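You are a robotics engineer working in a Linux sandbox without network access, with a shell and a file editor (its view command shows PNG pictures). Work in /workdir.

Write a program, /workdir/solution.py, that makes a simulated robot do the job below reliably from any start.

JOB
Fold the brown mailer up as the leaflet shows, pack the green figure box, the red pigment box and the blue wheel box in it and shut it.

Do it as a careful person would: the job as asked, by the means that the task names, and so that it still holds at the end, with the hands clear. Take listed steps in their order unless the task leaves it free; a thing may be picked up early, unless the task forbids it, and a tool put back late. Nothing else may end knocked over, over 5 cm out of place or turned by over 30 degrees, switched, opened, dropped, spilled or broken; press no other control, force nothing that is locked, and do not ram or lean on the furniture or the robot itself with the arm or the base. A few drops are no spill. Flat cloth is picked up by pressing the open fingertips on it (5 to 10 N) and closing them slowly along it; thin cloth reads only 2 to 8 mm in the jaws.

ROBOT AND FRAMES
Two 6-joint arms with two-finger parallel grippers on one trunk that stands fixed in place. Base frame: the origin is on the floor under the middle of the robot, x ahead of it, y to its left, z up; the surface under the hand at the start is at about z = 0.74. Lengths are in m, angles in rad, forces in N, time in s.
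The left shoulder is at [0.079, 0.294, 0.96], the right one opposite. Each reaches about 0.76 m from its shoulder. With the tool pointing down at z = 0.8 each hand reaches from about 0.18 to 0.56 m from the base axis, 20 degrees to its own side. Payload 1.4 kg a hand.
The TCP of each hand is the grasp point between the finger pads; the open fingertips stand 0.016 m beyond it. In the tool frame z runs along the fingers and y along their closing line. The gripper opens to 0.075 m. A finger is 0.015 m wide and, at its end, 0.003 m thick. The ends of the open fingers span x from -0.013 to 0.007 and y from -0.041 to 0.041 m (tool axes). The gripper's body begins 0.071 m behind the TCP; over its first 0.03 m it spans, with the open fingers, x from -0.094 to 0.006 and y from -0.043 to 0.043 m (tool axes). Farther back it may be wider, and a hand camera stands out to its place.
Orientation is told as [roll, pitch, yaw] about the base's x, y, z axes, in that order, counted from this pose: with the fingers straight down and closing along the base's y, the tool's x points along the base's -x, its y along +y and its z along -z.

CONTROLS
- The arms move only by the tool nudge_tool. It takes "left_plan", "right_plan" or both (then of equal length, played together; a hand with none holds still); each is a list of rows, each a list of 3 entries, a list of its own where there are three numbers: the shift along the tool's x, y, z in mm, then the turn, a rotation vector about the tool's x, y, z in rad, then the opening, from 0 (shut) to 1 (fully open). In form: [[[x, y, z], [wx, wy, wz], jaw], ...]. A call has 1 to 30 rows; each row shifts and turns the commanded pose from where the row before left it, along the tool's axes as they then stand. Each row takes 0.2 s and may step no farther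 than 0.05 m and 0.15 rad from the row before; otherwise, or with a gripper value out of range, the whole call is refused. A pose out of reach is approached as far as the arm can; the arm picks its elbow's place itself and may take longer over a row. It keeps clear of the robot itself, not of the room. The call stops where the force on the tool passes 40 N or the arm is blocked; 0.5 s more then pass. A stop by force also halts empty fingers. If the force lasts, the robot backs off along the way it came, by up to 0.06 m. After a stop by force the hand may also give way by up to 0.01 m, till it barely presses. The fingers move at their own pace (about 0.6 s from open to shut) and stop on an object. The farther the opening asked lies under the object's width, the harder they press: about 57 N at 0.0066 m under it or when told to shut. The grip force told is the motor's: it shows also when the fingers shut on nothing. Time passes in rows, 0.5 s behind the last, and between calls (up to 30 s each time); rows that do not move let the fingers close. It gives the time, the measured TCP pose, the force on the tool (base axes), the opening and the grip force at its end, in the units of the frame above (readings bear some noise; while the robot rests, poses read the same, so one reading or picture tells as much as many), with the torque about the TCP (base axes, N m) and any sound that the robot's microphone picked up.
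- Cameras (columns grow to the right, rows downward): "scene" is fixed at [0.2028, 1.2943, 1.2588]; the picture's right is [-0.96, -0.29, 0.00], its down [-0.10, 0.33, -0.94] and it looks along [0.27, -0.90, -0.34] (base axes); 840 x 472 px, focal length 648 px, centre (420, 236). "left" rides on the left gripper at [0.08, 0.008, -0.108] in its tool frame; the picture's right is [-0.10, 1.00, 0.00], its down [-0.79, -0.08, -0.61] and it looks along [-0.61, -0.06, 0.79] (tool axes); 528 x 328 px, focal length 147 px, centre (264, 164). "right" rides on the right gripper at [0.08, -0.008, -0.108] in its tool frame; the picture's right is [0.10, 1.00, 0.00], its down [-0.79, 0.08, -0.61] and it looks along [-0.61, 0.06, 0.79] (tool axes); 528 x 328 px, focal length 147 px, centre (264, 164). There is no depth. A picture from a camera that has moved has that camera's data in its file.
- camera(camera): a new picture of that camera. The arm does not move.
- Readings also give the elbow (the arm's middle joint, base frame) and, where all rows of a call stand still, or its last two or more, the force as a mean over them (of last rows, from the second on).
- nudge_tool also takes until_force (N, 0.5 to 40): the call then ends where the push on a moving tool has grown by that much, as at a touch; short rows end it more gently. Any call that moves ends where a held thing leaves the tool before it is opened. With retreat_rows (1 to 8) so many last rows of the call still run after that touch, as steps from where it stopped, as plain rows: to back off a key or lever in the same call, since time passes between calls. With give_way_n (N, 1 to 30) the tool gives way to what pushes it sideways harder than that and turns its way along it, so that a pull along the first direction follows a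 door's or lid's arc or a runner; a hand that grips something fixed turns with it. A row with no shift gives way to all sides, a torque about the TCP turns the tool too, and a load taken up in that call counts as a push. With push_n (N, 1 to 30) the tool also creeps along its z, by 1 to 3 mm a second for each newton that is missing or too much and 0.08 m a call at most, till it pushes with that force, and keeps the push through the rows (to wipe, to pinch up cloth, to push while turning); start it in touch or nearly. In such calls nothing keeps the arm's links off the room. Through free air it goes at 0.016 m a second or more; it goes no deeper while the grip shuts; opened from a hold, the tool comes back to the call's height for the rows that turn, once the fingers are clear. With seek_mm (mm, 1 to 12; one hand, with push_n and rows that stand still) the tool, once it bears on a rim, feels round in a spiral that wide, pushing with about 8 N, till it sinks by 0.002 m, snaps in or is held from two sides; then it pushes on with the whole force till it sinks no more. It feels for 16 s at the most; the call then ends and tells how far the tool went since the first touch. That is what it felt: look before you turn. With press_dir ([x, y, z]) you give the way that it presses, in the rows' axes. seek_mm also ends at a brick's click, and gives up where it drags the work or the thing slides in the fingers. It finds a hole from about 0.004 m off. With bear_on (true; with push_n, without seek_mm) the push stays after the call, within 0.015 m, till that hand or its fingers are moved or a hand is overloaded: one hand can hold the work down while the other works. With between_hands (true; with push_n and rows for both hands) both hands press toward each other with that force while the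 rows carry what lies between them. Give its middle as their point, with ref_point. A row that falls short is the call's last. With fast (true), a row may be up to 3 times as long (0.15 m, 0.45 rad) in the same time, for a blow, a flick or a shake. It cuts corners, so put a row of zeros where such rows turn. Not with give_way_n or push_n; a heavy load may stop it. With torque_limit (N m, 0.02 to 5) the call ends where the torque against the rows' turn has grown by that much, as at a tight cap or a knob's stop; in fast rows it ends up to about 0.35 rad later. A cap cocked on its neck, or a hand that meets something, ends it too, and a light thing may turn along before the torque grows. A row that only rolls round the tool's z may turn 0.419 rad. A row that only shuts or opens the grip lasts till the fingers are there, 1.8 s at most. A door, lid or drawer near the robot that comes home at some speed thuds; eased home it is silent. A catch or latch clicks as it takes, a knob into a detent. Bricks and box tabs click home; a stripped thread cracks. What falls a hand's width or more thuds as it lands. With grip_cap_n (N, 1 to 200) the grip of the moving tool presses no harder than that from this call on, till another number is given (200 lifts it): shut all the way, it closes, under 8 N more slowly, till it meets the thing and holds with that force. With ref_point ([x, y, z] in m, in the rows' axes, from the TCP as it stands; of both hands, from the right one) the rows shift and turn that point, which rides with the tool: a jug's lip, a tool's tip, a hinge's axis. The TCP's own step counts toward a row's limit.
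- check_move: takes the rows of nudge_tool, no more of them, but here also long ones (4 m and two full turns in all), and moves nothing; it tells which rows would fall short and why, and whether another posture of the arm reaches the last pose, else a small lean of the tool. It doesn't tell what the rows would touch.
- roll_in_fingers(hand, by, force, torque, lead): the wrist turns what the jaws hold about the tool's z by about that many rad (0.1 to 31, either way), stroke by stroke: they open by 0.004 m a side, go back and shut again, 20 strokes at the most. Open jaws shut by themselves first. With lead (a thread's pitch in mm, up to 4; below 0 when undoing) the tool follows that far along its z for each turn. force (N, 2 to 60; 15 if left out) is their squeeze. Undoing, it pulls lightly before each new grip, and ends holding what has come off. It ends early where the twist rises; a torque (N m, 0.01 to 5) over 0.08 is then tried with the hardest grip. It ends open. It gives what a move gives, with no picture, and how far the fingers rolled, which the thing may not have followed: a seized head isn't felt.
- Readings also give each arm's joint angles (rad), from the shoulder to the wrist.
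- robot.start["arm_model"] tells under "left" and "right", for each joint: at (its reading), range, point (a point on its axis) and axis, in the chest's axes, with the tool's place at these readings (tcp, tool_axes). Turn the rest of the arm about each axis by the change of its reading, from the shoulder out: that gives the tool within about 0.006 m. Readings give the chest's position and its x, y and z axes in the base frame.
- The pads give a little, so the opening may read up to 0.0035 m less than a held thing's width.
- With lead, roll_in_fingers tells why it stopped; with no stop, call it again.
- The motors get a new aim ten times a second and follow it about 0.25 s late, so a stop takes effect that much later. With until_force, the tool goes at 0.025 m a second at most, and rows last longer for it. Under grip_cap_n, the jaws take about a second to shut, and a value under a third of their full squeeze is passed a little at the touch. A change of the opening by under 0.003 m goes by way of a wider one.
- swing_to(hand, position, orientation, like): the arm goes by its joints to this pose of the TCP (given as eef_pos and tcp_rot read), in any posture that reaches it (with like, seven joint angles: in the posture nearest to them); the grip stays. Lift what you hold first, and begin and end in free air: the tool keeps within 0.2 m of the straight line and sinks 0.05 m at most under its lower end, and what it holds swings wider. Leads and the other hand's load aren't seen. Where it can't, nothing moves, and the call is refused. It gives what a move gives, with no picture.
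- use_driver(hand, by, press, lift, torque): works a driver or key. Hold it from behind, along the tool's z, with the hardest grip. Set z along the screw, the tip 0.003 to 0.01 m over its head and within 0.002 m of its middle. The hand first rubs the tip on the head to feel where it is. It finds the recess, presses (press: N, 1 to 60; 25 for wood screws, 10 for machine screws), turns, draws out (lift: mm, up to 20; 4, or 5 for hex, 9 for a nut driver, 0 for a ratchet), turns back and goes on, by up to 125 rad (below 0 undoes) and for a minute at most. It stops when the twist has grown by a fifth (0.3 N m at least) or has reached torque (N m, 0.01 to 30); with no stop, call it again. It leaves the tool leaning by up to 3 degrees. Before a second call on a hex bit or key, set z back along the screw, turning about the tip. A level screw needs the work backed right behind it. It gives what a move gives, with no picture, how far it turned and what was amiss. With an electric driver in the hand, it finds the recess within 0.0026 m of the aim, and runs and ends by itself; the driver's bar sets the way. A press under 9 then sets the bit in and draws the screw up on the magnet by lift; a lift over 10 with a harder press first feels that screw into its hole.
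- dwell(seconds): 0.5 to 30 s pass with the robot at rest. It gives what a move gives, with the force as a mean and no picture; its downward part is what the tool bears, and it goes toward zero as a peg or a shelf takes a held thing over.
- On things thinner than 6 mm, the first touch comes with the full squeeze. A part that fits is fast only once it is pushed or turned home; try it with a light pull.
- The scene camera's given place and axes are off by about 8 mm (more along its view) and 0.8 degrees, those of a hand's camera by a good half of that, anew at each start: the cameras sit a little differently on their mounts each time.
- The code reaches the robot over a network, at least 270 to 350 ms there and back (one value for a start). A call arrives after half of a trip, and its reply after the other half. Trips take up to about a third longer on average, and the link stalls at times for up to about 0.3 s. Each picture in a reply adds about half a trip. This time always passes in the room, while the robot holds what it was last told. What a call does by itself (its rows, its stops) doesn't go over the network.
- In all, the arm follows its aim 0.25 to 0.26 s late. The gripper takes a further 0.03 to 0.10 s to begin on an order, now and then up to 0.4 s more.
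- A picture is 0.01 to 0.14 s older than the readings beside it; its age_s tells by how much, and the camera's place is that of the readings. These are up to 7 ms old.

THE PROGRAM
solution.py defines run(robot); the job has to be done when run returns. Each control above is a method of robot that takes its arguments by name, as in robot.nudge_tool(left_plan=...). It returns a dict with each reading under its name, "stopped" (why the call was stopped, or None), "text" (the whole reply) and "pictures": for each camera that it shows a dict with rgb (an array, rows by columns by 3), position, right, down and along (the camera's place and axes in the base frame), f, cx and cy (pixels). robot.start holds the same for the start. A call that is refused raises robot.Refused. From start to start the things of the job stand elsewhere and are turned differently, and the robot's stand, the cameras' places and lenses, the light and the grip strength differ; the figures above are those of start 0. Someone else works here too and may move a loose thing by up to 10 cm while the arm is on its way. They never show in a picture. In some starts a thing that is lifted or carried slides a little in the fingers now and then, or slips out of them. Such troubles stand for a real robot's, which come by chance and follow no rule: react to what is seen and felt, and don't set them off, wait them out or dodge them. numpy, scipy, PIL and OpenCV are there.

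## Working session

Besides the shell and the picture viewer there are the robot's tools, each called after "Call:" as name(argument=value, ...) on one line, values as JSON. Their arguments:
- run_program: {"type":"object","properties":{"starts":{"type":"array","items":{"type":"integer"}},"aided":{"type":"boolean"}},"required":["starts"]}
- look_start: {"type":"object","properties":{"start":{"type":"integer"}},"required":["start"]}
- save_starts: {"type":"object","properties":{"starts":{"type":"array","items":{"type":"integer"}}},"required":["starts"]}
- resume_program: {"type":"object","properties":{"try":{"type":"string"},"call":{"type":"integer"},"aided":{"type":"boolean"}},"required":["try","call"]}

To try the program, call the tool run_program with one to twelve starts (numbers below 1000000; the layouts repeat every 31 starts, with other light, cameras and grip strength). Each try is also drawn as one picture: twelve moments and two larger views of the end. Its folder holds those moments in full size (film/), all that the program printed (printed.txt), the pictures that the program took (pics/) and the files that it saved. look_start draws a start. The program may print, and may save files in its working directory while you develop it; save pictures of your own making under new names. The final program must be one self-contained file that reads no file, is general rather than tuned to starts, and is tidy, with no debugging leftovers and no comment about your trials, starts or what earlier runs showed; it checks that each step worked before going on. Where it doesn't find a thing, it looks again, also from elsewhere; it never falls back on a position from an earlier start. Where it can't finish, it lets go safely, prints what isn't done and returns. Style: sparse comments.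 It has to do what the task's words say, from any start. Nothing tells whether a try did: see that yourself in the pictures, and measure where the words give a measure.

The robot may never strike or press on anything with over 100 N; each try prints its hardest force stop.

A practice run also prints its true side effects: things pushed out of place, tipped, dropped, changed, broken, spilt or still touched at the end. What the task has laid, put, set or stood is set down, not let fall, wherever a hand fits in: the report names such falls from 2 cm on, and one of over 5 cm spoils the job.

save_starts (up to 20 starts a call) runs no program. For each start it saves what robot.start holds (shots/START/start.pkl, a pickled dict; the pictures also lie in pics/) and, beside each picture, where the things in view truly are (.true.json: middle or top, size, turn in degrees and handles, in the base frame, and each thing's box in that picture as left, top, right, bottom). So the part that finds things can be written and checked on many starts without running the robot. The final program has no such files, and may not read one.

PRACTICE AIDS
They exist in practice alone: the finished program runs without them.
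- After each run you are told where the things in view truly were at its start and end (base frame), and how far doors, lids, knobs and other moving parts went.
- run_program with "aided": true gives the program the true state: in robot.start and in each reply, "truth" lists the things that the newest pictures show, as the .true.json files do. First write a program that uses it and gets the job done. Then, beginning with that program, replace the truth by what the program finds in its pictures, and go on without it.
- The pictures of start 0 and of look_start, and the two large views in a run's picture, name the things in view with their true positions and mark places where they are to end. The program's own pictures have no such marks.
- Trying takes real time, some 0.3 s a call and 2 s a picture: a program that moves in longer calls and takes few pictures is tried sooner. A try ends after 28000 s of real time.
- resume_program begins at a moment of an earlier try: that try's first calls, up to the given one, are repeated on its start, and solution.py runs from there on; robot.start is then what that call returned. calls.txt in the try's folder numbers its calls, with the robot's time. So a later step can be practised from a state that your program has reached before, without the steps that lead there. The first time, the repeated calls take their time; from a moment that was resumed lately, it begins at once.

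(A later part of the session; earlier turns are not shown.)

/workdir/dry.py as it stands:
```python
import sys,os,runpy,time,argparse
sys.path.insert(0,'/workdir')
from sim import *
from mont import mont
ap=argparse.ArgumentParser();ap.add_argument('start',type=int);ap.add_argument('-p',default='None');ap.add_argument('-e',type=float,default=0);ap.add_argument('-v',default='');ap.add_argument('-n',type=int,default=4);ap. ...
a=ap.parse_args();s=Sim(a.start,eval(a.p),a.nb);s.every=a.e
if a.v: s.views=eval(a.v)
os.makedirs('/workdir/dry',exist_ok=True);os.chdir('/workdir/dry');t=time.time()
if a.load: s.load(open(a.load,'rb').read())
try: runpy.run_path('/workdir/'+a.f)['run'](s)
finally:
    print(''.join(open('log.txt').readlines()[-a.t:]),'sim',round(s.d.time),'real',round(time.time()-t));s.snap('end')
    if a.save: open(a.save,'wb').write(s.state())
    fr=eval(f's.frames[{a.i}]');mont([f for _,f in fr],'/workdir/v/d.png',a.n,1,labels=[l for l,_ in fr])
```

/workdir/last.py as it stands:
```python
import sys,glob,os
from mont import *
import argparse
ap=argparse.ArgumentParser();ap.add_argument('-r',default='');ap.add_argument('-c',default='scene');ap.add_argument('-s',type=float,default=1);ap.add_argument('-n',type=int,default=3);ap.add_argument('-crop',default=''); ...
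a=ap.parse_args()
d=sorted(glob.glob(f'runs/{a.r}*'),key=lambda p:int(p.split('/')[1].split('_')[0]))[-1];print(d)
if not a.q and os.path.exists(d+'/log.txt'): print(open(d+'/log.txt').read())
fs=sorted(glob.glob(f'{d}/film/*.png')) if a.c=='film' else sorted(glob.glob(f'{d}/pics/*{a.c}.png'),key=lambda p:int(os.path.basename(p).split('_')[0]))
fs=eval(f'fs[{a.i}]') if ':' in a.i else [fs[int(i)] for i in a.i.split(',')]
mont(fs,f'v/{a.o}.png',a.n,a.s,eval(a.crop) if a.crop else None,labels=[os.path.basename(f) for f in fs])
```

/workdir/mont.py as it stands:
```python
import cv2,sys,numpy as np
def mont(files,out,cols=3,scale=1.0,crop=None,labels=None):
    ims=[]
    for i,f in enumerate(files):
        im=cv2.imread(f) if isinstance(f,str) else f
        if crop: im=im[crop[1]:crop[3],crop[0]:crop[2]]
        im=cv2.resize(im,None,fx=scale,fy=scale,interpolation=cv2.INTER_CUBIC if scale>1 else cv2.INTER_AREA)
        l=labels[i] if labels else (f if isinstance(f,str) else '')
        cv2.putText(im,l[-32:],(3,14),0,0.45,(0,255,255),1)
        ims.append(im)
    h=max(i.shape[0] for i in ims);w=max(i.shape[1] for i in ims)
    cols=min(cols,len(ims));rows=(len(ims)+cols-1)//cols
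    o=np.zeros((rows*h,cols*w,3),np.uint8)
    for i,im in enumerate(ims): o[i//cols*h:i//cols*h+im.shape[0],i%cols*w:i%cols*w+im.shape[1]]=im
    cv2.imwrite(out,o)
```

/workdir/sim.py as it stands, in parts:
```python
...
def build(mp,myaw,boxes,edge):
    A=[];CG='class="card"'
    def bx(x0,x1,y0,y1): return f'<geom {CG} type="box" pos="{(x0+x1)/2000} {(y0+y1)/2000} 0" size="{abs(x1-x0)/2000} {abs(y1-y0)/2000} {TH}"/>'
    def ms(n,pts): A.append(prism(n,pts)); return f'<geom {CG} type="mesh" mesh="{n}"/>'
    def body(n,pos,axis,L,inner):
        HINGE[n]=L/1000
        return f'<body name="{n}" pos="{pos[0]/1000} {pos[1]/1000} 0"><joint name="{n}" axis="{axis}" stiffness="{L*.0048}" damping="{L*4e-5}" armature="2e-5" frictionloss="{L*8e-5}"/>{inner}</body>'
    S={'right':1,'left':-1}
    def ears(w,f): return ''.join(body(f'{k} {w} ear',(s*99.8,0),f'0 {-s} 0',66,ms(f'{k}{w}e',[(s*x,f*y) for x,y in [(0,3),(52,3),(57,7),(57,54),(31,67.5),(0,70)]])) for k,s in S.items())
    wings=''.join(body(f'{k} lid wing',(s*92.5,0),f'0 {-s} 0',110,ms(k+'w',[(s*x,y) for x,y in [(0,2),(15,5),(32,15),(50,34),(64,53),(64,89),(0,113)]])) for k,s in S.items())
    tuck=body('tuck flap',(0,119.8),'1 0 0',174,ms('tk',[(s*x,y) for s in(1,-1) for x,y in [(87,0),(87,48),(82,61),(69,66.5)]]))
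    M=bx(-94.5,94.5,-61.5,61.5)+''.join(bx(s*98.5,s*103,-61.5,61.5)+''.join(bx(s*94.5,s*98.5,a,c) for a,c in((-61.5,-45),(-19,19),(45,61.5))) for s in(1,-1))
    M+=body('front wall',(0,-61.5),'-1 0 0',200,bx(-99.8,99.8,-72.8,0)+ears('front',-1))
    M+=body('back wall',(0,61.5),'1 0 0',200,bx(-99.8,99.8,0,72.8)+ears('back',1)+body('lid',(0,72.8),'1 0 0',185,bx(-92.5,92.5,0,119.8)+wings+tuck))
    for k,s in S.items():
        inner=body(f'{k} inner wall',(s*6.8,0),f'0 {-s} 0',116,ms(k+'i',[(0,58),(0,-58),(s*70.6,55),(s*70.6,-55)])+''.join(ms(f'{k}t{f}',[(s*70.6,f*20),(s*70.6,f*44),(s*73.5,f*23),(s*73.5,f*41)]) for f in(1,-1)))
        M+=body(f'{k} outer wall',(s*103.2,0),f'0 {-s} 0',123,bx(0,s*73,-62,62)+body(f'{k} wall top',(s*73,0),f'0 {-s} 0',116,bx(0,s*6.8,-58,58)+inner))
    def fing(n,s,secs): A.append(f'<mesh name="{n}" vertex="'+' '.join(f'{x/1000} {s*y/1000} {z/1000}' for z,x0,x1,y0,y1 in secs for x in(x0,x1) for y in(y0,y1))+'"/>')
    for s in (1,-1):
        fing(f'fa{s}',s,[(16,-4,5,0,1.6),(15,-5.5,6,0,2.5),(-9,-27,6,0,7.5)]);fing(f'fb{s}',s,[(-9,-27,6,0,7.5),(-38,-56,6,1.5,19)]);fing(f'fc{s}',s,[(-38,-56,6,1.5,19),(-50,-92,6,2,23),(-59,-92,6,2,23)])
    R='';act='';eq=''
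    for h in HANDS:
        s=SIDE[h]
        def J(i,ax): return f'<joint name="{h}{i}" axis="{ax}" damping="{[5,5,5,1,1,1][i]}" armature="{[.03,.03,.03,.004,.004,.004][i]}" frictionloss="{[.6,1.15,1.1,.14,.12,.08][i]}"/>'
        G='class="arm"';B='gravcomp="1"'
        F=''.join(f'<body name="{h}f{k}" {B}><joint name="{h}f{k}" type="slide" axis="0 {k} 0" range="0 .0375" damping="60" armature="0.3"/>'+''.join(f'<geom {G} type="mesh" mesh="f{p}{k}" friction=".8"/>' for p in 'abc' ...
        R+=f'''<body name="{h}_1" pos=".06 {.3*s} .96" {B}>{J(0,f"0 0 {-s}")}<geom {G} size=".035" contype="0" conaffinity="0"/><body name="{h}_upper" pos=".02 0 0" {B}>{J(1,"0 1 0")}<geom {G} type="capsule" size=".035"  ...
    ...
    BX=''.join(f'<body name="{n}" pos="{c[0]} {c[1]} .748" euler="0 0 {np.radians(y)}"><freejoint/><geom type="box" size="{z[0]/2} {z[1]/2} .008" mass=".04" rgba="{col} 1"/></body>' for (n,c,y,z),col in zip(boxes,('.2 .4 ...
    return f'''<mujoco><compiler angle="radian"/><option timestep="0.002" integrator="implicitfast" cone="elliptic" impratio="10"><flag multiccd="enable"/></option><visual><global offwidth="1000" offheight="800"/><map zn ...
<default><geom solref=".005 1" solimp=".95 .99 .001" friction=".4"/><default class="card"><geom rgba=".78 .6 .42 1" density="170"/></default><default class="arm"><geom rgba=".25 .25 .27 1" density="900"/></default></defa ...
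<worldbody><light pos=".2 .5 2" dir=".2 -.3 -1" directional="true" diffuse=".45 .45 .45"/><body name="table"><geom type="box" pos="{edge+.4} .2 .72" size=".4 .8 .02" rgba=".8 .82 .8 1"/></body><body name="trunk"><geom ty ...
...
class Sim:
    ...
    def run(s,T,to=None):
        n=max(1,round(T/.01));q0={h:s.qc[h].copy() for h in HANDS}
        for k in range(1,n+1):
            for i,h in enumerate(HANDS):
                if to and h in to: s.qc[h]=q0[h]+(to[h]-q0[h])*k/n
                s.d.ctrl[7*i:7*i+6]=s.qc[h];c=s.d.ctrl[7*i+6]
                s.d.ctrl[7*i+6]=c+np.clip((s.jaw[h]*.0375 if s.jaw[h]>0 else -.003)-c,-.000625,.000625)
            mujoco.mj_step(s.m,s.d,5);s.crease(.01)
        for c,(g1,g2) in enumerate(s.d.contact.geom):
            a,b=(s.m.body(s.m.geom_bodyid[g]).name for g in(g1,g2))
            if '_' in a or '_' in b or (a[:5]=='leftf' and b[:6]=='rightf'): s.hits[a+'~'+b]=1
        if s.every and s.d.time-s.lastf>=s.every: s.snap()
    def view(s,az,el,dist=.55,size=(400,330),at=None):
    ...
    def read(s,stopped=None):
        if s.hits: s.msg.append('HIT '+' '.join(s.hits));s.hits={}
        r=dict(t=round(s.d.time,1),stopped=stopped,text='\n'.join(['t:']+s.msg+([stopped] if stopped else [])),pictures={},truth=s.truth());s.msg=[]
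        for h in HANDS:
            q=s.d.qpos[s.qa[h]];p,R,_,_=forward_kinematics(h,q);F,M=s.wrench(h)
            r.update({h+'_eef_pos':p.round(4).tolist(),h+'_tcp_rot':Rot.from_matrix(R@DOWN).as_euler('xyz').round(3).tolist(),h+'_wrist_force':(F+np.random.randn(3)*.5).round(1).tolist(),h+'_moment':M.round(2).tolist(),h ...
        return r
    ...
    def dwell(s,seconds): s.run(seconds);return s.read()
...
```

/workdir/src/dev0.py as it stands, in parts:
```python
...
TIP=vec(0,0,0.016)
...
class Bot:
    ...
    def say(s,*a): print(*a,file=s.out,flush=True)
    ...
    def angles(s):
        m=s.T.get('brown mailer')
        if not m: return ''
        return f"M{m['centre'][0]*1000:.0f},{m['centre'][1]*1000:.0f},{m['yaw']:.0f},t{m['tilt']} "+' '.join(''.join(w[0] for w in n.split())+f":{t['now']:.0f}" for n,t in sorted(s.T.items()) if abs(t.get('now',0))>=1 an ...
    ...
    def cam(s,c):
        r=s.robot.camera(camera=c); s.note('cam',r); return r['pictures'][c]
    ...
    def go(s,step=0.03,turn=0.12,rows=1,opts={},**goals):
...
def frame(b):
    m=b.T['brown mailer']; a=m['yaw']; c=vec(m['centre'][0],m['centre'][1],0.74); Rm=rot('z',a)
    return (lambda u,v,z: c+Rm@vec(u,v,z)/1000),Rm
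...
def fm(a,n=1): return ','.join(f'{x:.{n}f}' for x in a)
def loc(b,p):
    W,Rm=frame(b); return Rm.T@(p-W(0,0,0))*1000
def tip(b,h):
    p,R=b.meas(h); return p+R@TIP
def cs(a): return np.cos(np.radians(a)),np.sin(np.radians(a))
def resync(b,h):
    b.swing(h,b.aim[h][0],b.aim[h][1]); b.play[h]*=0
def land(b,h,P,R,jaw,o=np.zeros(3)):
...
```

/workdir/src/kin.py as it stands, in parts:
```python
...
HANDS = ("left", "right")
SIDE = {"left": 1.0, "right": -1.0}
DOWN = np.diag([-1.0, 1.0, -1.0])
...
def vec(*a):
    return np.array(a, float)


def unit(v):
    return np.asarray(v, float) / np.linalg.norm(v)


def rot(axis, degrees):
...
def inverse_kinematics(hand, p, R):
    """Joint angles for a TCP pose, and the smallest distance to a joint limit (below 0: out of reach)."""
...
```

```bash
cd /workdir && cat > exp/e8.py <<'E'
def main(b):
    W,Rm=frame(b)
    RR=Rm@rot('y',25)@rot('z',110)@DOWN;D=rot('z',90)@DOWN;RL=Rm@D;V=-92;E='left front ear'
    def st(o=np.zeros(3)): return fm(loc(b,tip(b,'left')-o)[::2],1)+' F'+fm((Rm.T@b.r['left_wrist_force'])[::2],0)+f" h{b.T[E]['now']:.1f}"
    b.go(left=(W(-170,V,60),RL,0));b.go(right=[(W(60,V,25),RR,0)]);b.go(right=[(W(60,V,4),None,None),(None,None,None,[0,0,-14])],step=.006);b.cam('left')
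    def trial(tilt,jaw,roll,fh):
        W,Rm=frame(b);R=Rm@rot('y',-tilt)@rot('z',roll)@D;o=-R[:,1]*.0375*jaw;s=[];w=abs(roll)/22
        b.go(left=(W(-165,V,25)+o,R,jaw));resync(b,'left')
        z=land(b,'left',W(-164-w,V,0),R,jaw,o)
        b.go(left=[(W(-157-w,V,z)+o,None,None),(None,None,None,Rm@[fh,0,0])],step=.002,rows=4,opts=dict(push_n=2,press_dir=(R.T@[0,0,-1]).tolist()));s.append(st(o))
        def G(a,f): return (W(-100-w-57*cs(a)[0],V,z+57*cs(a)[1])+o,None,None,Rm@[f*cs(a)[0],0,-f*cs(a)[1]])
        for a in (2,4,7,10,14):
            b.go(left=G(a,fh),step=.002);s.append(st(o))
            if loc(b,tip(b,'left')-o)[2]-b.T[E]['now']>6 or b.T[E]['now']>11: break
        b.go(left=(W(-180,V,30)+o,R,jaw));b.say(tilt,jaw,roll,fh,' | '.join(s))
    for a in ((0,0,0,5),(-10,0,0,5),(-20,0,0,6),(6,0,0,5),(13,0,0,5),(13,0,0,9),(12,.5,0,5),(12,.5,0,9),(7,1,0,5),(0,0,90,5),(8,0,90,5),(-8,0,90,5),(0,0,45,5),(0,.5,90,5),(45,0,-90,5)): trial(*a)
E
cat src/kin.py src/dev0.py exp/e8.py > solution.py && python3 dry.py 26 -t 15 | cut -c1-60
```

```text
0 0 0 5 -159.5,0.1 F-5,1 h-0.0 | -159.3,1.0 F-6,-0 h0.7 | -1
-10 0 0 5 -160.0,0.5 F-7,3 h-0.0 | -159.8,1.1 F-7,-0 h0.1 | 
-20 0 0 6 -160.0,1.3 F-7,2 h-0.0 | -159.6,2.1 F-7,1 h-0.0 | 
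6 0 0 5 -159.3,0.2 F-7,2 h0.1 | -159.1,1.4 F-8,1 h1.2 | -158
13 0 0 5 -159.0,0.4 F-7,1 h0.1 | -158.7,1.9 F-6,-0 h1.6 | -1
13 0 0 9 -158.8,0.5 F-9,1 h0.2 | -158.7,3.2 F-11,0 h3.1 | -1
12 0.5 0 5 -156.3,0.3 F-6,1 h0.1 | -156.4,1.3 F-6,1 h1.1 | -
12 0.5 0 9 -156.0,0.5 F-8,-1 h0.1 | -156.0,1.8 F-7,0 h1.3 | 
7 1 0 5 -156.3,0.0 F-5,2 h0.1 | -156.5,0.8 F-5,0 h0.9 | -156
0 0 90 5 -162.6,0.2 F-8,2 h0.1 | -162.6,2.1 F-5,-0 h2.0 | -1
8 0 90 5 -162.3,0.5 F-6,1 h0.1 | -162.3,2.4 F-6,0 h2.1 | -16
-8 0 90 5 -163.0,0.8 F-6,2 h0.1 | -163.2,1.8 F-6,0 h1.0 | -1
0 0 45 5 -162.8,0.1 F-7,0 h0.1 | -162.6,1.6 F-7,0 h1.3 | -16
0 0.5 90 5 -143.9,5.7 F-0,-0 h0.1 | -141.8,6.7 F0,0 h0.1
45 0 -90 5 -154.1,5.4 F-6,1 h-0.0 | -153.6,6.1 F-4,1 h0.0
 sim 230 real 68
```

Call:
run_program(starts=[26], aided=true)

```text
start 26: the program ran to its end; ended at 219 s after 170 calls; force stops 0; side effects: mailer front is still touched; picture: runs/023_start26/film.png
truly, at the start (base frame, m): brown mailer middle [0.42, 0.134, 0.741], turned -91.0 degrees; green figure box middle [0.544, -0.091, 0.748], turned -75.0 degrees; brown mailer inside top [0.424, 0.134, 0.743], turned -91.0 degrees; red pigment box middle [0.266, -0.082, 0.748], turned -80.0 degrees; blue wheel box middle [0.561, -0.29, 0.748], turned -114.0 degrees; brown mailer right inner wall middle [0.417, -0.085, 0.741], turned to 0.0 degrees (shut 90.0, open 0.0); brown mailer front wall middle [0.322, 0.135, 0.741], turned to 0.0 degrees (shut 90.0, open 0.0); brown mailer right wall top middle [0.418, -0.046, 0.741], turned to 0.0 degrees (shut 90.0, open 0.0); brown mailer right outer wall middle [0.418, -0.006, 0.741], turned to 0.0 degrees (shut 90.0, open 0.0); brown mailer right front ear middle [0.322, 0.007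, 0.741], turned to -0.0 degrees (shut 90.0, open 0.0); brown mailer left front ear middle [0.325, 0.263, 0.741], turned to -0.0 degrees (shut 90.0, open 0.0); brown mailer left outer wall middle [0.422, 0.274, 0.741], turned to 0.0 degrees (shut 90.0, open 0.0); brown mailer right back ear middle [0.515, 0.005, 0.741], turned to 0.0 degrees (shut 90.0, open 0.0); brown mailer back wall middle [0.518, 0.133, 0.741], turned to -0.0 degrees (shut 90.0, open 0.0); brown mailer left wall top middle [0.422, 0.314, 0.741], turned to 0.0 degrees (shut 90.0, open 0.0); brown mailer left back ear middle [0.518, 0.26, 0.741], turned to 0.0 degrees (shut 90.0, open 0.0)
truly, at the end (base frame, m): brown mailer middle [0.42, 0.134, 0.742], turned -91.0 degrees; green figure box middle [0.544, -0.091, 0.748], turned -75.0 degrees; brown mailer inside top [0.424, 0.134, 0.743], turned -91.0 degrees; red pigment box middle [0.266, -0.082, 0.748], turned -80.0 degrees; brown mailer right front ear middle [0.322, 0.007, 0.742], turned to 0.0 degrees (shut 90.0, open 0.0); brown mailer front wall middle [0.322, 0.135, 0.741], turned to 0.0 degrees (shut 90.0, open 0.0); brown mailer left front ear middle [0.325, 0.263, 0.743], turned to 3.2 degrees (shut 90.0, open 0.0); brown mailer left wall top middle [0.422, 0.314, 0.742], turned to 0.2 degrees (shut 90.0, open 0.0); brown mailer left inner wall middle [0.423, 0.353, 0.742], turned to 0.0 degrees (shut 90.0, open 0.0); brown mailer left outer wall middle [0.422, 0.274, 0.742], turned to -0.0 degrees (shut 90.0, open 0.0); brown mailer right outer wall middle [0.418, -0.006, 0.742], turned to 0.0 degrees (shut 90.0, open 0.0); brown mailer right wall top middle [0.417, -0.046, 0.742], turned to -0.0 degrees (shut 90.0, open 0.0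); brown mailer right inner wall middle [0.417, -0.085, 0.742], turned to -0.0 degrees (shut 90.0, open 0.0); brown mailer left back ear middle [0.518, 0.26, 0.742], turned to -0.0 degrees (shut 90.0, open 0.0); brown mailer right back ear middle [0.515, 0.005, 0.742], turned to 0.0 degrees (shut 90.0, open 0.0); brown mailer back wall middle [0.518, 0.132, 0.742], turned to -0.0 degrees (shut 90.0, open 0.0)
truly, parts that move: brown mailer right inner wall turns from 90 (shut) to 0 (open) degrees: 0 at the start, 0 to 0 on the way, -0 at the end; brown mailer front wall turns from 90 (shut) to 0 (open) degrees: 0 at the start, 0 to 0 on the way, 0 at the end; brown mailer right wall top turns from 90 (shut) to 0 (open) degrees: 0 at the start, 0 to 0 on the way, -0 at the end; brown mailer right outer wall turns from 90 (shut) to 0 (open) degrees: 0 at the start, 0 to 0 on the way, 0 at the end; brown mailer right front ear turns from 90 (shut) to 0 (open) degrees: -0 at the start, -0 to -0 on the way, 0 at the end; brown mailer left front ear turns from 90 (shut) to 0 (open) degrees: -0 at the start, -0.1 to 14.2 on the way, 3.2 at the end; brown mailer left outer wall turns from 90 (shut) to 0 (open) degrees: 0 at the start, 0 to 0 on the way, -0 at the end; brown mailer right back ear turns from 90 (shut) to 0 (open) degrees: 0 at the start, 0 to 0 on the way, 0 at the end
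```

```bash
cd /workdir && python3 last.py -c film -i 0: -n 4 -s 0.5 | sed 's/ M420,134,-91,t0//'
```

```text
runs/023_start26
0 0 0 5 -157.4,-0.8 F-4,4 h-0.0 | -157.3,-0.4 F-6,-0 h-0.0 | -157.2,3.4 F-4,-1 h3.8 | -156.9,6.8 F-3,-0 h7.4 | -156.5,9.7 F-4,-1 h10.1 | -155.7,12.7 F-4,0 h13.3
-10 0 0 5 -157.8,-0.2 F-5,2 h0.0 | -157.9,0.2 F-6,-1 h0.1 | -157.5,4.6 F-4,-0 h4.0 | -157.7,6.2 F-5,-1 h5.7 | -156.8,10.1 F-4,-1 h9.8 | -156.2,12.4 F-4,-1 h12.3
-20 0 0 6 -158.0,0.7 F-6,1 h0.0 | -158.1,1.0 F-6,-1 h0.2 | -157.9,3.2 F-6,-1 h2.2 | -157.8,6.9 F-5,0 h5.8 | -156.9,9.9 F-6,-1 h8.8 | -156.2,13.4 F-6,-1 h12.5
6 0 0 5 -156.8,-0.8 F-6,4 h-0.1 | -156.8,-0.3 F-5,-0 h0.0 | -156.7,2.7 F-4,-1 h3.2 | -156.4,6.2 F-5,-1 h6.5 | -156.1,9.3 F-4,0 h9.7 | -142.5,14.2 F0,-0 h-0.0
13 0 0 5 -156.6,-0.9 F-7,3 h-0.0 | -156.5,-0.5 F-6,0 h-0.0 | -156.5,1.7 F-4,-0 h2.1 | -144.4,7.3 F-0,-1 h1.1
13 0 0 9 -155.5,-0.6 F-8,3 h0.9 | -155.4,-0.2 F-8,-0 h1.0 | -155.4,1.3 F-7,-1 h2.6 | -155.4,4.5 F-7,-0 h5.7 | -155.3,6.5 F-6,0 h8.0 | -154.6,11.6 F-8,-0 h13.2
12 0.5 0 5 -154.7,-0.3 F-4,4 h0.2 | -154.3,-0.0 F-3,-0 h0.2 | -154.4,1.5 F-4,-1 h1.6 | -154.1,6.8 F-4,-1 h6.9 | -154.0,9.2 F-5,-1 h9.0 | -140.4,14.8 F-0,-1 h2.0
12 0.5 0 9 -153.2,-0.0 F-8,4 h1.9 | -153.1,0.3 F-7,-1 h1.9 | -153.2,3.3 F-8,-0 h5.0 | -152.9,6.1 F-7,-0 h7.6 | -152.5,9.2 F-7,-1 h11.1
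7 1 0 5 -155.2,-0.3 F-4,2 h0.9 | -155.2,0.0 F-3,-0 h0.9 | -154.9,1.2 F-5,-1 h2.1 | -154.8,5.4 F-3,-1 h6.2 | -154.4,8.6 F-3,-1 h9.4 | -153.6,12.3 F-4,-1 h13.3
0 0 90 5 -161.4,-2.3 F-5,3 h1.0 | -161.3,-1.0 F-6,-1 h1.9 | -161.2,1.3 F-5,-1 h4.3 | -161.3,4.0 F-4,-0 h6.9 | -160.7,6.9 F-3,-1 h10.0 | -160.2,10.6 F-4,-1 h13.5
8 0 90 5 -160.3,-1.6 F-6,4 h1.3 | -160.4,-1.2 F-5,-0 h1.3 | -160.5,-0.6 F-6,-1 h1.4 | -160.4,2.7 F-5,0 h3.4 | -145.0,7.4 F-0,-0 h3.3 | -142.7,11.1 F-0,-1 h3.3
-8 0 90 5 -162.0,-1.3 F-5,3 h3.0 | -161.9,0.2 F-5,-1 h4.2 | -161.6,4.5 F-4,-1 h8.5 | -161.3,6.9 F-4,-1 h10.7 | -160.8,10.3 F-4,-1 h14.2
0 0 45 5 -160.7,-1.4 F-6,3 h1.0 | -160.4,0.1 F-5,-1 h2.3 | -160.2,2.4 F-4,-1 h4.5 | -160.4,3.8 F-4,-1 h6.1 | -159.8,8.1 F-4,-0 h10.4 | -159.2,11.8 F-4,0 h14.0
0 0.5 90 5 -161.3,0.3 F-6,3 h0.9 | -161.1,0.7 F-6,0 h1.1 | -161.1,3.7 F-4,-0 h4.0 | -144.2,9.4 F-0,-1 h3.2
IK left [-0.35  0.53  2.16  0.8   0.85 -2.06] [0.33089366 0.30058049 0.765     ]
```

```bash
cd /workdir
cat > law.py <<'E'
import numpy as np
def update(s,dt):
    q=s.d.qpos[s.hq];r=s.m.qpos_spring[s.hq]
    y=np.radians(17)+.38*np.maximum(0,q-np.radians(17))
    r=s.m.qpos_spring[s.hq]=np.clip(r,q-y,q+np.radians(26));x=np.abs(q-r)/.22+1e-6;s.m.jnt_stiffness[s.hj]=s.k0*np.tanh(x)/x
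E
python3 - <<'E'
s=open('sim.py').read()
s=s.replace('friction=".8"','friction=".85"').replace('solimp=".95 .99 .001" friction=".4"','solimp=".95 .99 .001" friction=".55"')
s=s.replace("        if s.every and s.d.time-s.lastf>=s.every","""        if to:
            G=[[g for g in range(s.m.ngeom) if s.m.body(s.m.body_rootid[s.m.geom_bodyid[g]]).name==h+'_1'] for h in HANDS];X=s.d.geom_xpos;rb=s.m.geom_rbound
            for g in G[0]:
                for k in G[1]:
                    if np.linalg.norm(X[g]-X[k])-rb[g]-rb[k]<.025 and mujoco.mj_geomDistance(s.m,s.d,g,k,.05,None)<.025: s.hits['NEAR:'+s.m.body(s.m.geom_bodyid[g]).name+'~'+s.m.body(s.m.geom_bodyid[k]).name]=1
        if s.every and s.d.time-s.lastf>=s.every""")
open('sim.py','w').write(s)
E
cat > src/dev1.py <<'E'
def P(b,h,w,v,z,out=0,fwd=0,roll=0,jaw=0,F=(0,0,0)):
    W,Rm=b.fr;s=SIDE[h]
    return W(-s*w,v,z),Rm@rot('y',-s*out)@rot('x',fwd)@rot('z',90-s*roll)@DOWN,jaw,Rm@vec(-s*F[0],F[1],F[2])
def see(b,*cams):
    for c in cams: b.cam(c)
    b.fr=frame(b)
def mv(b,h,*ps,**k): return b.go(**{h:[P(b,h,*p) for p in ps]},**k)
def st(b,tag,h):
    W,Rm=b.fr;m=vec(-SIDE[h],1,1)
    b.say(tag,f"c{len(b.log)-1}",fm(m*(Rm.T@(tip(b,h)-W(0,0,0)))*1000,0),'F'+fm(m*(Rm.T@b.r[h+'_wrist_force']),0),b.angles())
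def hold(b,h,w,v,out,fwd,roll,f=14):
    mv(b,h,(w,v,25,out,fwd,roll));mv(b,h,(w,v,4,out,fwd,roll),(w,v,4,out,fwd,roll,0,(0,0,-f)),step=.006)
def unhold(b,h,dz=.03):
    b.go(**{h:[(None,None,None),(b.aim[h][0]+vec(0,0,dz),None,None)]},step=.01)
def park(b,name,to):
    t=b.T[name];c=vec(*t['centre'][:2],.744);y=(t['yaw']+60)%180-60;h='right'
    for tl in (0,10,20,30,40):
        R=rot('z',25)@rot('y',-tl)@rot('z',y-25)@DOWN
        if inverse_kinematics(h,c+vec(0,0,.05)-R@TIP,R)[1]>.08 and inverse_kinematics(h,c-R@TIP,R)[1]>.08: break
    up=vec(0,0,.05);to=vec(*to,.745)
    b.go(right=[(c+up,R,1)]);b.go(right=(c,R,1),step=.012);b.go(right=(c,R,.4),rows=3)
    b.go(right=[(c+up,R,.4),(to+up,R,.4),(to,R,.4)],step=.02);b.go(right=(to,R,1),rows=3);b.go(right=(to+up*2,R,1))
def drag(b,x,y,yaw,spots,f=10):
    see(b,'left');W,Rm=b.fr;m=b.T['brown mailer'];a=vec(*m['centre'][:2],m['yaw'])
    def both(z,F): return {h:P(b,h,*spots[h][:2],z,*spots[h][2:],0,(0,0,-F)) for h in HANDS}
    b.go(**both(30,0));b.go(**{h:[both(4,0)[h],both(4,f)[h]] for h in HANDS},step=.008);path={h:[] for h in HANDS}
    for k in np.linspace(0,1,6)[1:]:
        c=a+(vec(x,y,yaw)-a)*k;Rk=rot('z',c[2]);b.fr=((lambda u,v,z:vec(c[0],c[1],.74)+Rk@vec(u,v,z)/1000),Rk)
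        for h in HANDS:
            p=both(4,f)[h];d=unit(p[0]-b.aim[h][0]);path[h].append(p[:3]+(p[3]+d*f*.5,))
    b.go(**path,step=.01);st(b,'drag','left');st(b,'drag','right')
    b.go(**{h:[both(4,0)[h],both(40,0)[h]] for h in HANDS},step=.01);see(b,'left');st(b,'dragged','left')
def flift(b,h,w0,L,v,amax,fwd=0,fh=6):
    W,Rm=b.fr;resync(b,h);p=P(b,h,w0+L+9,v,0,-5,fwd)
    z=land(b,h,p[0],p[1],0);r=L+2
    mv(b,h,(w0+r,v,z,-5,fwd),(w0+r,v,z,-5,fwd,0,0,(-fh,0,0)),step=.002,rows=4,opts=dict(push_n=2,press_dir=(p[1].T@[0,0,-1]).tolist()));st(b,'pre',h)
    mv(b,h,*[(w0+r*cs(a)[0],v,z+r*cs(a)[1],-max(5,a),fwd,0,0,(-fh*cs(a)[0]-cs(a)[1],0,cs(a)[0]-fh*cs(a)[1])) for a in np.linspace(0,amax,7)[1:]],step=.003);st(b,'arc',h)
    mv(b,h,(w0+r+12,v,z+r*cs(amax)[1]*.8,-amax/2,fwd));st(b,'off',h)
E
cat > exp/e9.py <<'E'
def main(b):
    see(b);park(b,'red pigment box',(.36,-.33));park(b,'green figure box',(.46,-.3))
    drag(b,.34,.03,-90,dict(left=(80,20,15,0,0),right=(85,20,25,10,0)))
    mv(b,'left',(170,195,40,0,20));hold(b,'right',50,185,20,30,0)
    flift(b,'left',92.5,64,200,40,fwd=20)
    unhold(b,'right');hold(b,'right',145,-15,30,0,20,15);see(b,'scene')
    mv(b,'left',(180,197,25,45,15),(166,197,4,50,15));mv(b,'left',(130,197,5,50,15),step=.006);st(b,'under','left')
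    def A(a,w=122): return (w,61.5+135*cs(a)[0],135*cs(a)[1],50 if a<100 else 50-(a-100)*.4,max(0,15-a/2))
    for a in (15,30,50,70,90,110,130,150,163): mv(b,'left',A(a),step=.01);st(b,a,'left')
    mv(b,'left',*[A(a) for a in (150,130,110,90,70)],A(70,190),step=.02);see(b,'scene');st(b,'rest','left')
E
cat > mk <<'E'
#!/bin/sh
cat src/kin.py src/dev0.py src/dev1.py exp/$1.py > solution.py
E
chmod +x mk; ./mk e9 && python3 dry.py 26 -e 8 | cut -c1-160
```

```text
drag c16 86,23,3 F5,3,11 M352,47,-89,t0 
drag c16 87,23,4 F-4,3,9 M352,47,-89,t0 
dragged c18 62,10,40 F0,-1,-0 M352,47,-89,t0 
pre c27 159,201,2 F6,-1,2 M352,47,-89,t0 
TXT HIT NEAR:left_w1~right_w1
arc c28 111,198,23 F1,-0,0 M352,46,-89,t0 
off c29 174,200,32 F0,-0,0 M352,46,-89,t0 
under c35 148,209,2 F5,1,1 M357,44,-92,t0 
15 c36 121,193,34 F0,-0,-0 M358,44,-92,t0 
30 c37 120,179,67 F1,-0,-0 M358,44,-92,t0 
50 c38 119,148,103 F-1,1,-0 M358,44,-92,t0 
70 c39 120,107,126 F-0,-0,-0 M358,44,-92,t0 
90 c40 120,61,134 F0,0,-1 M358,44,-92,t0 
110 c41 121,14,125 F-1,-0,1 M358,44,-92,t0 
130 c42 121,-26,101 F-0,-1,0 M358,44,-92,t0 
150 c43 122,-57,65 F-0,1,-1 M358,44,-92,t0 
163 c44 122,-69,37 F0,0,-0 M358,44,-92,t0 
rest c46 199,93,125 F-0,-1,-1 M358,44,-92,t0 
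 sim 97 real 22
```

```bash
cd /workdir && python3 - <<'E'
s=open('src/dev1.py').read()
a=s.index('def flift')
s=s[:a]+'''def flift(b,h,w0,L,v,amax,fwd=0,fh=6,lag=5,split=True):
    W,Rm=b.fr;resync(b,h);p=P(b,h,w0+L+9,v,0,0,fwd)
    z=land(b,h,p[0],p[1],0);r=L+2
    mv(b,h,(w0+r,v,z,0,fwd),(w0+r,v,z,0,fwd,0,0,(-fh,0,0)),step=.002,rows=4,opts=dict(push_n=2,press_dir=(p[1].T@[0,0,-1]).tolist()));st(b,'pre',h)
    G=[(w0+r*cs(a)[0],v,z+r*cs(a)[1],-max(0,a-lag),fwd,0,0,(-fh*cs(a)[0]-1.5*cs(a)[1],0,1.5*cs(a)[0]-fh*cs(a)[1])) for a in np.linspace(0,amax,6)[1:]]
    for g in ([[g] for g in G] if split else [G]): mv(b,h,*g,step=.003);st(b,'arc',h)
    mv(b,h,(w0+r+12,v,z+r*cs(amax)[1]*.8,-amax/2,fwd));st(b,'off',h)
'''
open('src/dev1.py','w').write(s)
s=open('exp/e9.py').read()
s=s.replace("    flift(b,'left',92.5,64,200,40,fwd=20)\n","""    for fh in (7,9,5):
        see(b,'left');flift(b,'left',92.5,64,200,40,fwd=20,fh=fh)
        if b.T['left lid wing']['now']>8: break
    else: return
""").replace("50,185,20,30,0","55,185,28,30,0")
open('exp/e9.py','w').write(s)
E
./mk e9 && python3 dry.py 26 -e 8 | cut -c1-160
```

```text
drag c16 86,23,3 F5,4,11 M352,47,-89,t0 
drag c16 87,23,4 F-4,4,10 M352,47,-89,t0 
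dragged c18 62,10,40 F-0,-0,-0 M352,47,-89,t0 
pre c28 159,201,2 F8,-2,2 M352,47,-89,t0 
arc c29 158,201,8 F9,1,0 M352,46,-89,t0 llw:4
arc c30 111,201,20 F1,-1,0 M352,46,-89,t0 
arc c31 109,201,22 F-1,1,-0 M352,46,-89,t0 
arc c32 107,200,24 F-0,0,0 M352,46,-89,t0 
arc c33 104,198,25 F-0,0,-1 M352,46,-89,t0 
off c34 174,200,33 F0,0,-0 M352,46,-89,t0 
pre c40 159,199,2 F10,-0,2 M352,46,-89,t0 
arc c41 157,200,8 F10,-0,0 M352,45,-89,t0 llw:4
arc c42 100,201,19 F0,0,-1 M352,45,-89,t0 
arc c43 98,200,20 F0,0,1 M352,45,-89,t0 
arc c44 96,198,20 F-0,-0,0 M352,45,-89,t0 
arc c45 95,196,19 F0,-0,-1 M352,45,-89,t0 
off c46 173,200,34 F-0,-0,-0 M352,45,-89,t0 
pre c52 159,199,2 F6,-1,2 M352,45,-89,t0 
arc c53 158,199,7 F6,-1,-1 M352,45,-90,t0 llw:4
arc c54 126,198,18 F0,-0,0 M352,45,-90,t0 
arc c55 120,202,25 F-1,-1,0 M352,45,-90,t0 
arc c56 117,201,28 F0,-0,0 M352,45,-90,t0 
arc c57 114,199,31 F0,1,-0 M352,45,-90,t0 
off c58 174,200,33 F-0,0,-1 M352,45,-90,t0 
 sim 101 real 20
```

Call:
run_program(starts=[26], aided=true)

```text
start 26: the program ran to its end; ended at 84 s after 41 calls; force stops 0; side effects: mailer right side is still touched; mailer left dust is still touched; picture: runs/024_start26/film.png
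truly, at the start (base frame, m): brown mailer middle [0.42, 0.134, 0.741], turned -91.0 degrees; green figure box middle [0.544, -0.091, 0.748], turned -75.0 degrees; brown mailer inside top [0.424, 0.134, 0.743], turned -91.0 degrees; red pigment box middle [0.266, -0.082, 0.748], turned -80.0 degrees; blue wheel box middle [0.561, -0.29, 0.748], turned -114.0 degrees; brown mailer right inner wall middle [0.417, -0.085, 0.741], turned to 0.0 degrees (shut 90.0, open 0.0); brown mailer front wall middle [0.322, 0.135, 0.741], turned to 0.0 degrees (shut 90.0, open 0.0); brown mailer right wall top middle [0.418, -0.046, 0.741], turned to 0.0 degrees (shut 90.0, open 0.0); brown mailer right outer wall middle [0.418, -0.006, 0.741], turned to 0.0 degrees (shut 90.0, open 0.0); brown mailer right front ear middle [0.322, 0.007, 0.741], turned to -0.0 degrees (shut 90.0, open 0.0); brown mailer left front ear middle [0.325, 0.263, 0.741], turned to -0.0 degrees (shut 90.0, open 0.0); brown mailer left outer wall middle [0.422, 0.274, 0.741], turned to 0.0 degrees (shut 90.0, open 0.0); brown mailer right back ear middle [0.515, 0.005, 0.741], turned to 0.0 degrees (shut 90.0, open 0.0); brown mailer back wall middle [0.518, 0.133, 0.741], turned to -0.0 degrees (shut 90.0, open 0.0); brown mailer left wall top middle [0.422, 0.314, 0.741], turned to 0.0 degrees (shut 90.0, open 0.0); brown mailer left back ear middle [0.518, 0.26, 0.741], turned to 0.0 degrees (shut 90.0, open 0.0)
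truly, at the end (base frame, m): brown mailer middle [0.377, 0.077, 0.748], turned -92.0 degrees; brown mailer inside top [0.381, 0.077, 0.75], turned -92.0 degrees; red pigment box middle [0.357, -0.323, 0.748], turned -78.0 degrees; blue wheel box middle [0.561, -0.29, 0.748], turned -114.0 degrees; brown mailer right outer wall middle [0.373, -0.063, 0.741], turned to 3.6 degrees (shut 90.0, open 0.0); brown mailer right wall top middle [0.372, -0.103, 0.741], turned to 0.6 degrees (shut 90.0, open 0.0); brown mailer left lid wing middle [0.574, 0.187, 0.77], turned to 26.0 degrees (shut 90.0, open 0.0); brown mailer right inner wall middle [0.371, -0.142, 0.742], turned to 0.0 degrees (shut 90.0, open 0.0); brown mailer right front ear middle [0.277, -0.048, 0.742], turned to 3.4 degrees (shut 90.0, open 0.0); brown mailer left back ear middle [0.477, 0.202, 0.757], turned to 0.0 degrees (shut 90.0, open 0.0); brown mailer right back ear middle [0.47, -0.053, 0.742], turned to 3.4 degrees (shut 90.0, open 0.0); brown mailer lid middle [0.571, 0.071, 0.751], turned to 0.3 degrees (shut 90.0, open 0.0); brown mailer front wall middle [0.279, 0.08, 0.748], turned to 0.1 degrees (shut 90.0, open 0.0); brown mailer back wall middle [0.475, 0.074, 0.749], turned to 1.0 degrees (shut 90.0, open 0.0); brown mailer tuck flap middle [0.664, 0.069, 0.753], turned to 0.1 degrees (shut 90.0, open 0.0); brown mailer left outer wall middle [0.381, 0.217, 0.757], turned to -0.0 degrees (shut 90.0, open 0.0)
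truly, parts that move: brown mailer right inner wall turns from 90 (shut) to 0 (open) degrees: 0 at the start, 0 to 0 on the way, 0 at the end; brown mailer front wall turns from 90 (shut) to 0 (open) degrees: 0 at the start, 0 to 0.2 on the way, 0.1 at the end; brown mailer right wall top turns from 90 (shut) to 0 (open) degrees: 0 at the start, 0 to 0.6 on the way, 0.6 at the end; brown mailer right outer wall turns from 90 (shut) to 0 (open) degrees: 0 at the start, -0.1 to 3.6 on the way, 3.6 at the end; brown mailer right front ear turns from 90 (shut) to 0 (open) degrees: -0 at the start, -0 to 3.4 on the way, 3.4 at the end; brown mailer left front ear turns from 90 (shut) to 0 (open) degrees: -0 at the start, -0 to -0 on the way, 0 at the end; brown mailer left outer wall turns from 90 (shut) to 0 (open) degrees: 0 at the start, 0 to 0 on the way, -0 at the end; brown mailer right back ear turns from 90 (shut) to 0 (open) degrees: 0 at the start, 0 to 3.4 on the way, 3.4 at the end
```

```bash
cd /workdir && python3 last.py -c film -i 0: -n 4 -s 0.5 | cut -c1-140
```

```text
runs/024_start26
drag c16 83,20,2 F3,4,8 M375,78,-91,t0 
drag c16 84,23,5 F-3,3,9 M375,78,-91,t0 
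dragged c18 32,-16,39 F0,-0,-0 M375,78,-91,t0 
pre c28 153,200,0 F6,-2,3 M375,78,-91,t0 
arc c29 153,201,8 F7,0,-0 M375,78,-91,t0 llw:6
arc c30 152,201,15 F6,-2,-0 M375,78,-91,t0 llw:11
arc c31 151,200,20 F8,-2,1 M375,78,-91,t0 llw:15
arc c32 147,200,28 F7,-1,1 M375,78,-91,t0 llw:22
arc c33 143,200,36 F7,-3,3 M375,78,-91,t0 llw:30
off c34 172,198,27 F-1,3,-1 M375,78,-91,t0 llw:10
under c40 142,199,-0 F3,2,-0 M376,78,-91,t0 llw:13
15 c41 131,196,30 F2,-2,1 M377,77,-92,t4 bw:1 llw:26 rbe:3 rfe:3 row:4
IK left [-0.07  1.52  0.24  1.38  0.7  -0.06] [0.5622577  0.19674999 0.79122029]
```

```bash
cd /workdir && python3 - <<'E'
s=open('src/dev1.py').read()
s=s.replace("""    return W(-s*w,v,z),Rm@rot('y',-s*out)@rot('x',fwd)@rot('z',90-s*roll)@DOWN,jaw,Rm@vec(-s*F[0],F[1],F[2])""","""    t=W(-s*w,v,z)
    for k in (0,3,6,10,14,18,24,30):
        R=Rm@rot('y',-s*out)@rot('x',fwd+k)@rot('z',90-s*roll)@DOWN
        if inverse_kinematics(h,t-R@TIP,R)[1]>.1: break
    if k: b.say('  +fwd',k,h[0],round(w),round(v),round(z))
    return t,R,jaw,Rm@vec(-s*F[0],F[1],F[2])""")
s+='''def resume(b,*held):
    see(b,'scene','left')
    for h in HANDS:
        if h in held: b.aim[h]=(b.aim[h][0]+vec(0,0,.02),)+b.aim[h][1:]
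        resync(b,h)
'''
open('src/dev1.py','w').write(s)
s=open('sim.py').read().replace('impratio="10">','impratio="10" noslip_iterations="4">');open('sim.py','w').write(s)
E
cat > exp/e10.py <<'E'
def main(b):
    resume(b,'right')
    hold(b,'right',70,-35,35,15,30,14);see(b,'scene')
    mv(b,'left',(180,197,25,45,15),(166,197,5,50,15));mv(b,'left',(130,197,8,50,15),step=.006);st(b,'under','left')
    def A(a,w=122): return (w,61.5+135*cs(a)[0],135*cs(a)[1],50 if a<100 else 50-(a-100)*.4,max(0,15-a/4))
    for a in (15,30,50,70,90,110): mv(b,'left',A(a),step=.01);st(b,a,'left')
    mv(b,'left',*[A(a) for a in (90,70,50,40)],step=.02);see(b,'scene');st(b,'rest','left')
    unhold(b,'right');hold(b,'right',148,-15,30,0,20,15);see(b,'scene')
    for a in (70,90,110,130,150,163): mv(b,'left',A(a),step=.01);st(b,a,'left')
    see(b,'scene')
    mv(b,'left',*[A(a) for a in (150,130,110,90,70)],A(70,190),step=.02);see(b,'scene');st(b,'rest','left')
    b.robot.dwell(seconds=10);see(b,'scene');st(b,'rest','left')
E
python3 - <<'E'
s=open('/workdir/exp/e9.py').read();open('/workdir/exp/e9.py','w').write(s[:s.index("    unhold")])
E
./mk e9 && python3 dry.py 26 -t 7 -save s1| cut -c1-160; ./mk e10 && python3 dry.py 26 -load s1 -save s2 | cut -c1-160
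```

```text
pre c28 159,201,2 F8,0,1 M349,45,-89,t0 
arc c29 159,201,7 F7,0,0 M349,45,-89,t0 llw:5
arc c30 157,202,17 F7,0,1 M349,45,-89,t0 llw:13
arc c31 155,202,24 F7,0,2 M349,45,-89,t0 llw:20
arc c32 152,201,32 F8,1,2 M349,45,-89,t0 llw:27
arc c33 147,201,40 F7,0,3 M349,45,-89,t0 llw:35
off c34 174,201,32 F0,-0,1 M349,45,-89,t0 llw:10
 sim 67 real 27
under c9 142,203,6 F3,0,-1 M350,44,-91,t0 llw:17
15 c10 133,199,30 F2,2,-1 M351,43,-91,t0 bw:5 llw:30 l:3
30 c11 129,182,60 F1,0,-1 M350,43,-91,t0 bw:15 llw:37 l:6 tf:-1
50 c12 128,150,93 F-0,-1,-2 M347,45,-89,t1 bw:28 llw:48 l:5
70 c13 129,113,118 F2,2,-2 M343,47,-87,t1 bw:44 llw:55 l:4 rfe:2 row:2
90 c14 128,67,128 F2,2,-2 M333,52,-81,t2 bw:52 llw:70 l:5 rfe:2 row:2
110 c15 127,23,126 F1,2,0 M326,53,-77,t0 bw:63 llw:76 l:8
rest c17 125,167,85 F1,-0,0 M347,46,-89,t0 bw:27 llw:49 l:-2
70 c22 122,109,126 F-0,0,0 M348,44,-90,t0 bw:27 llw:37
90 c23 122,61,135 F-0,1,-0 M347,44,-90,t0 bw:27 llw:37
110 c24 122,16,127 F-0,-1,0 M347,44,-90,t0 bw:27 llw:37
130 c25 122,-25,104 F-1,-0,-1 M347,44,-90,t0 bw:27 llw:37
150 c26 122,-55,68 F-0,-0,-0 M347,44,-90,t0 bw:27 llw:37
163 c27 122,-67,40 F0,-0,-0 M347,44,-90,t0 bw:27 llw:37
rest c30 191,108,127 F0,-1,-1 M347,44,-90,t0 bw:27 llw:37
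rest c31 191,108,127 F0,-1,-1 M347,45,-91,t0 bw:27 llw:37 l:-1
 sim 128 real 22
```

```bash
cd /workdir && cat > exp/e10.py <<'E'
def main(b):
    resume(b,'right')
    hold(b,'right',60,-25,35,20,50,14);see(b,'scene')
    mv(b,'left',(180,197,25,45,20),(166,197,5,50,20));mv(b,'left',(130,197,8,50,20),step=.006);st(b,'under','left')
    def A(a,w=122,r=135): return (w,61.5+r*cs(a)[0],r*cs(a)[1],55 if a<110 else 55-(a-110)*.6,max(0,(r*cs(a)[0]-50)/5))
    for a in (20,35,50): mv(b,'left',A(a),step=.01);st(b,a,'left')
    mv(b,'left',A(25),A(10,180),A(20,180,240),step=.02);see(b,'scene');st(b,'rest','left')
    mv(b,'left',A(2,110,230),step=.02);mv(b,'left',A(2,78,230),step=.008);st(b,'under','left')
    for a,w,r in ((15,72,225),(30,68,220),(50,62,215),(70,60,205),(90,60,195),(108,65,180)): mv(b,'left',A(a,w,r),step=.012);st(b,a,'left')
    mv(b,'left',A(90,62,195),A(70,62,205),A(50,64,215),A(35,70,220),step=.02);see(b,'scene');st(b,'rest','left')
    unhold(b,'right');hold(b,'right',148,-15,30,0,20,15);see(b,'scene')
    for a,w,r in ((50,62,215),(70,60,205),(90,60,195),(112,68,170),(130,70,120),(150,60,80),(160,50,65)): mv(b,'left',A(a,w,r),step=.012);st(b,a,'left')
    see(b,'scene')
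    mv(b,'left',A(150,60,80),A(130,70,120),A(110,70,170),A(90,62,195),A(65,62,205),A(65,140,240),step=.02);see(b,'scene');st(b,'rest','left')
    b.robot.dwell(seconds=10);see(b,'scene');st(b,'rest','left')
E
./mk e10 && python3 dry.py 26 -load s1 -save s2 | cut -c1-160
```

```text
under c9 143,202,5 F3,-0,0 M349,44,-90,t0 llw:18
20 c10 132,193,40 F2,0,-2 M349,44,-90,t0 bw:7 llw:36 l:3
35 c11 131,174,68 F1,1,-2 M348,44,-90,t0 bw:20 llw:37 l:5 tf:-1
50 c12 131,151,93 F1,1,-3 M348,44,-90,t0 bw:32 llw:42 l:5 tf:-1
rest c14 186,282,82 F-0,0,-0 M349,44,-90,t0 bw:7 llw:18
TXT HIT left_cam~left lid wing
under c16 81,291,8 F2,-2,-0 M349,44,-90,t0 bw:6 llw:18
TXT HIT left_cam~left lid wing
15 c17 80,281,53 F2,-0,-1 M349,44,-90,t0 bw:15 llw:18 l:4
30 c18 77,256,104 F1,1,-1 M350,43,-91,t0 bw:27 llw:18 l:9
50 c19 71,204,157 F1,0,-2 M351,43,-92,t0 bw:46 llw:18 l:12
70 c20 68,137,188 F2,1,0 M352,42,-92,t0 bw:65 llw:18 l:12
90 c21 63,67,195 F1,1,0 M352,42,-92,t0 bw:84 llw:18 l:12
TXT HIT right_w1~tuck flap
108 c22 63,28,189 F2,6,6 M352,42,-92,t0 bw:95 llw:18 l:15 tf:-6
TXT HIT right_w1~tuck flap
rest c24 78,236,126 F-0,-0,-1 M352,42,-92,t0 bw:46 llw:18
50 c29 66,203,164 F1,1,-1 M352,42,-92,t3 bw:52 llw:18 l:2 rfe:3 row:3
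70 c30 64,136,192 F1,1,1 M352,42,-92,t2 bw:66 llw:18 l:10 rfe:2 row:2
TXT HIT right_hand~right lid wing
90 c31 63,67,196 F0,1,-0 M351,42,-92,t1 bw:82 llw:18 l:13 rfe:1 row:1
TXT HIT right_hand~right lid wing
112 c32 64,8,165 F-1,3,1 M351,42,-92,t0 bw:79 llw:18 l:51 rlw:-26
TXT HIT right_hand~right lid wing
130 c33 64,-11,101 F-2,1,2 M351,42,-92,t0 bw:63 llw:18 l:101 rlw:-44
TXT HIT right_hand~right lid wing
150 c34 64,-15,44 F3,-2,4 M351,42,-92,t0 bw:65 lbe:-2 llw:14 l:129 rlw:-46
TXT HIT right_hand~right lid wing
160 c35 63,-16,29 F4,-3,6 M351,42,-92,t0 bw:71 lbe:-3 llw:12 l:133 rlw:-30 tf:-9
rest c38 142,164,218 F-0,0,0 M351,41,-92,t0 bw:72 llw:14 l:125 rlw:-25
rest c39 142,164,218 F-0,0,0 M351,41,-92,t0 bw:68 llw:18 l:115 rlw:-21
 sim 147 real 35
```

```bash
cd /workdir && sed -i "s/hold(b,'right',148,-15,30,0,20,15)/hold(b,'right',160,-10,45,0,0,13)/; s/60,-25,35,20,50,14/65,-30,42,10,30,14/; s|max(0,(r\*cs(a)\[0\]-50)/5))|max(0,(r*cs(a)[0]-50)/5),-max(0,25-a/3)*(r>150))|; s/(108,65,180)/(103,65,185)/" exp/e10.py; ./mk e10 && python3 dry.py 26 -load s1 -save s2 | cut -c1-160
```

```text
under c9 142,203,5 F3,0,-0 M349,44,-91,t0 llw:17
20 c10 131,193,40 F3,2,-1 M350,44,-91,t0 bw:7 llw:35 l:3
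35 c11 131,174,68 F0,1,-2 M349,44,-91,t0 bw:20 llw:37 l:5 tf:-1
50 c12 131,150,92 F1,0,-3 M346,45,-89,t1 bw:29 llw:45 l:5 tf:-1
rest c14 179,286,81 F-0,1,-0 M347,45,-89,t0 bw:5 llw:21
under c16 84,293,7 F1,-1,-1 M347,45,-89,t0 bw:5 llw:21
15 c17 81,284,56 F1,1,-0 M348,45,-90,t0 bw:14 llw:21 l:5
30 c18 78,260,108 F1,1,0 M349,44,-90,t0 bw:26 llw:20 l:11 tf:1
50 c19 73,210,163 F2,1,-1 M350,44,-91,t0 bw:43 llw:20 l:14 tf:1
70 c20 66,138,191 F2,1,-0 M350,44,-91,t0 bw:62 llw:20 l:17 tf:1
90 c21 63,67,196 F1,1,-0 M350,44,-91,t0 bw:83 llw:20 l:14
TXT HIT right_hand~right lid wing
103 c22 63,26,186 F-0,1,1 M350,44,-91,t0 bw:88 llw:20 l:27 rlw:-9
TXT HIT right_hand~right lid wing
rest c24 79,235,126 F0,0,0 M351,44,-91,t0 bw:42 llw:20 l:6
50 c29 66,203,164 F1,0,-0 M351,44,-91,t3 bw:48 llw:20 l:9 rfe:3 row:3
70 c30 64,137,192 F1,1,0 M350,44,-91,t2 bw:61 llw:21 l:17 rfe:2 row:2
90 c31 63,67,196 F1,1,-0 M350,44,-91,t1 bw:78 llw:21 l:20 rfe:1 row:1
112 c32 66,0,163 F0,0,2 M350,44,-91,t0 bw:79 llw:21 l:53
130 c33 66,-12,99 F-1,0,2 M350,44,-91,t0 bw:62 llw:20 l:103
150 c34 65,-19,42 F3,-2,4 M351,44,-91,t0 bw:67 lbe:-2 llw:16 l:128
160 c35 63,-20,28 F6,-2,9 M351,44,-92,t0 bw:74 lbe:-3 llw:13 l:131 tf:-10
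rest c38 142,163,218 F-0,-0,0 M351,44,-92,t0 bw:43 llw:19 l:72
rest c39 142,163,218 F-0,-0,0 M351,44,-92,t0 bw:43 llw:19 l:72
 sim 146 real 33
```

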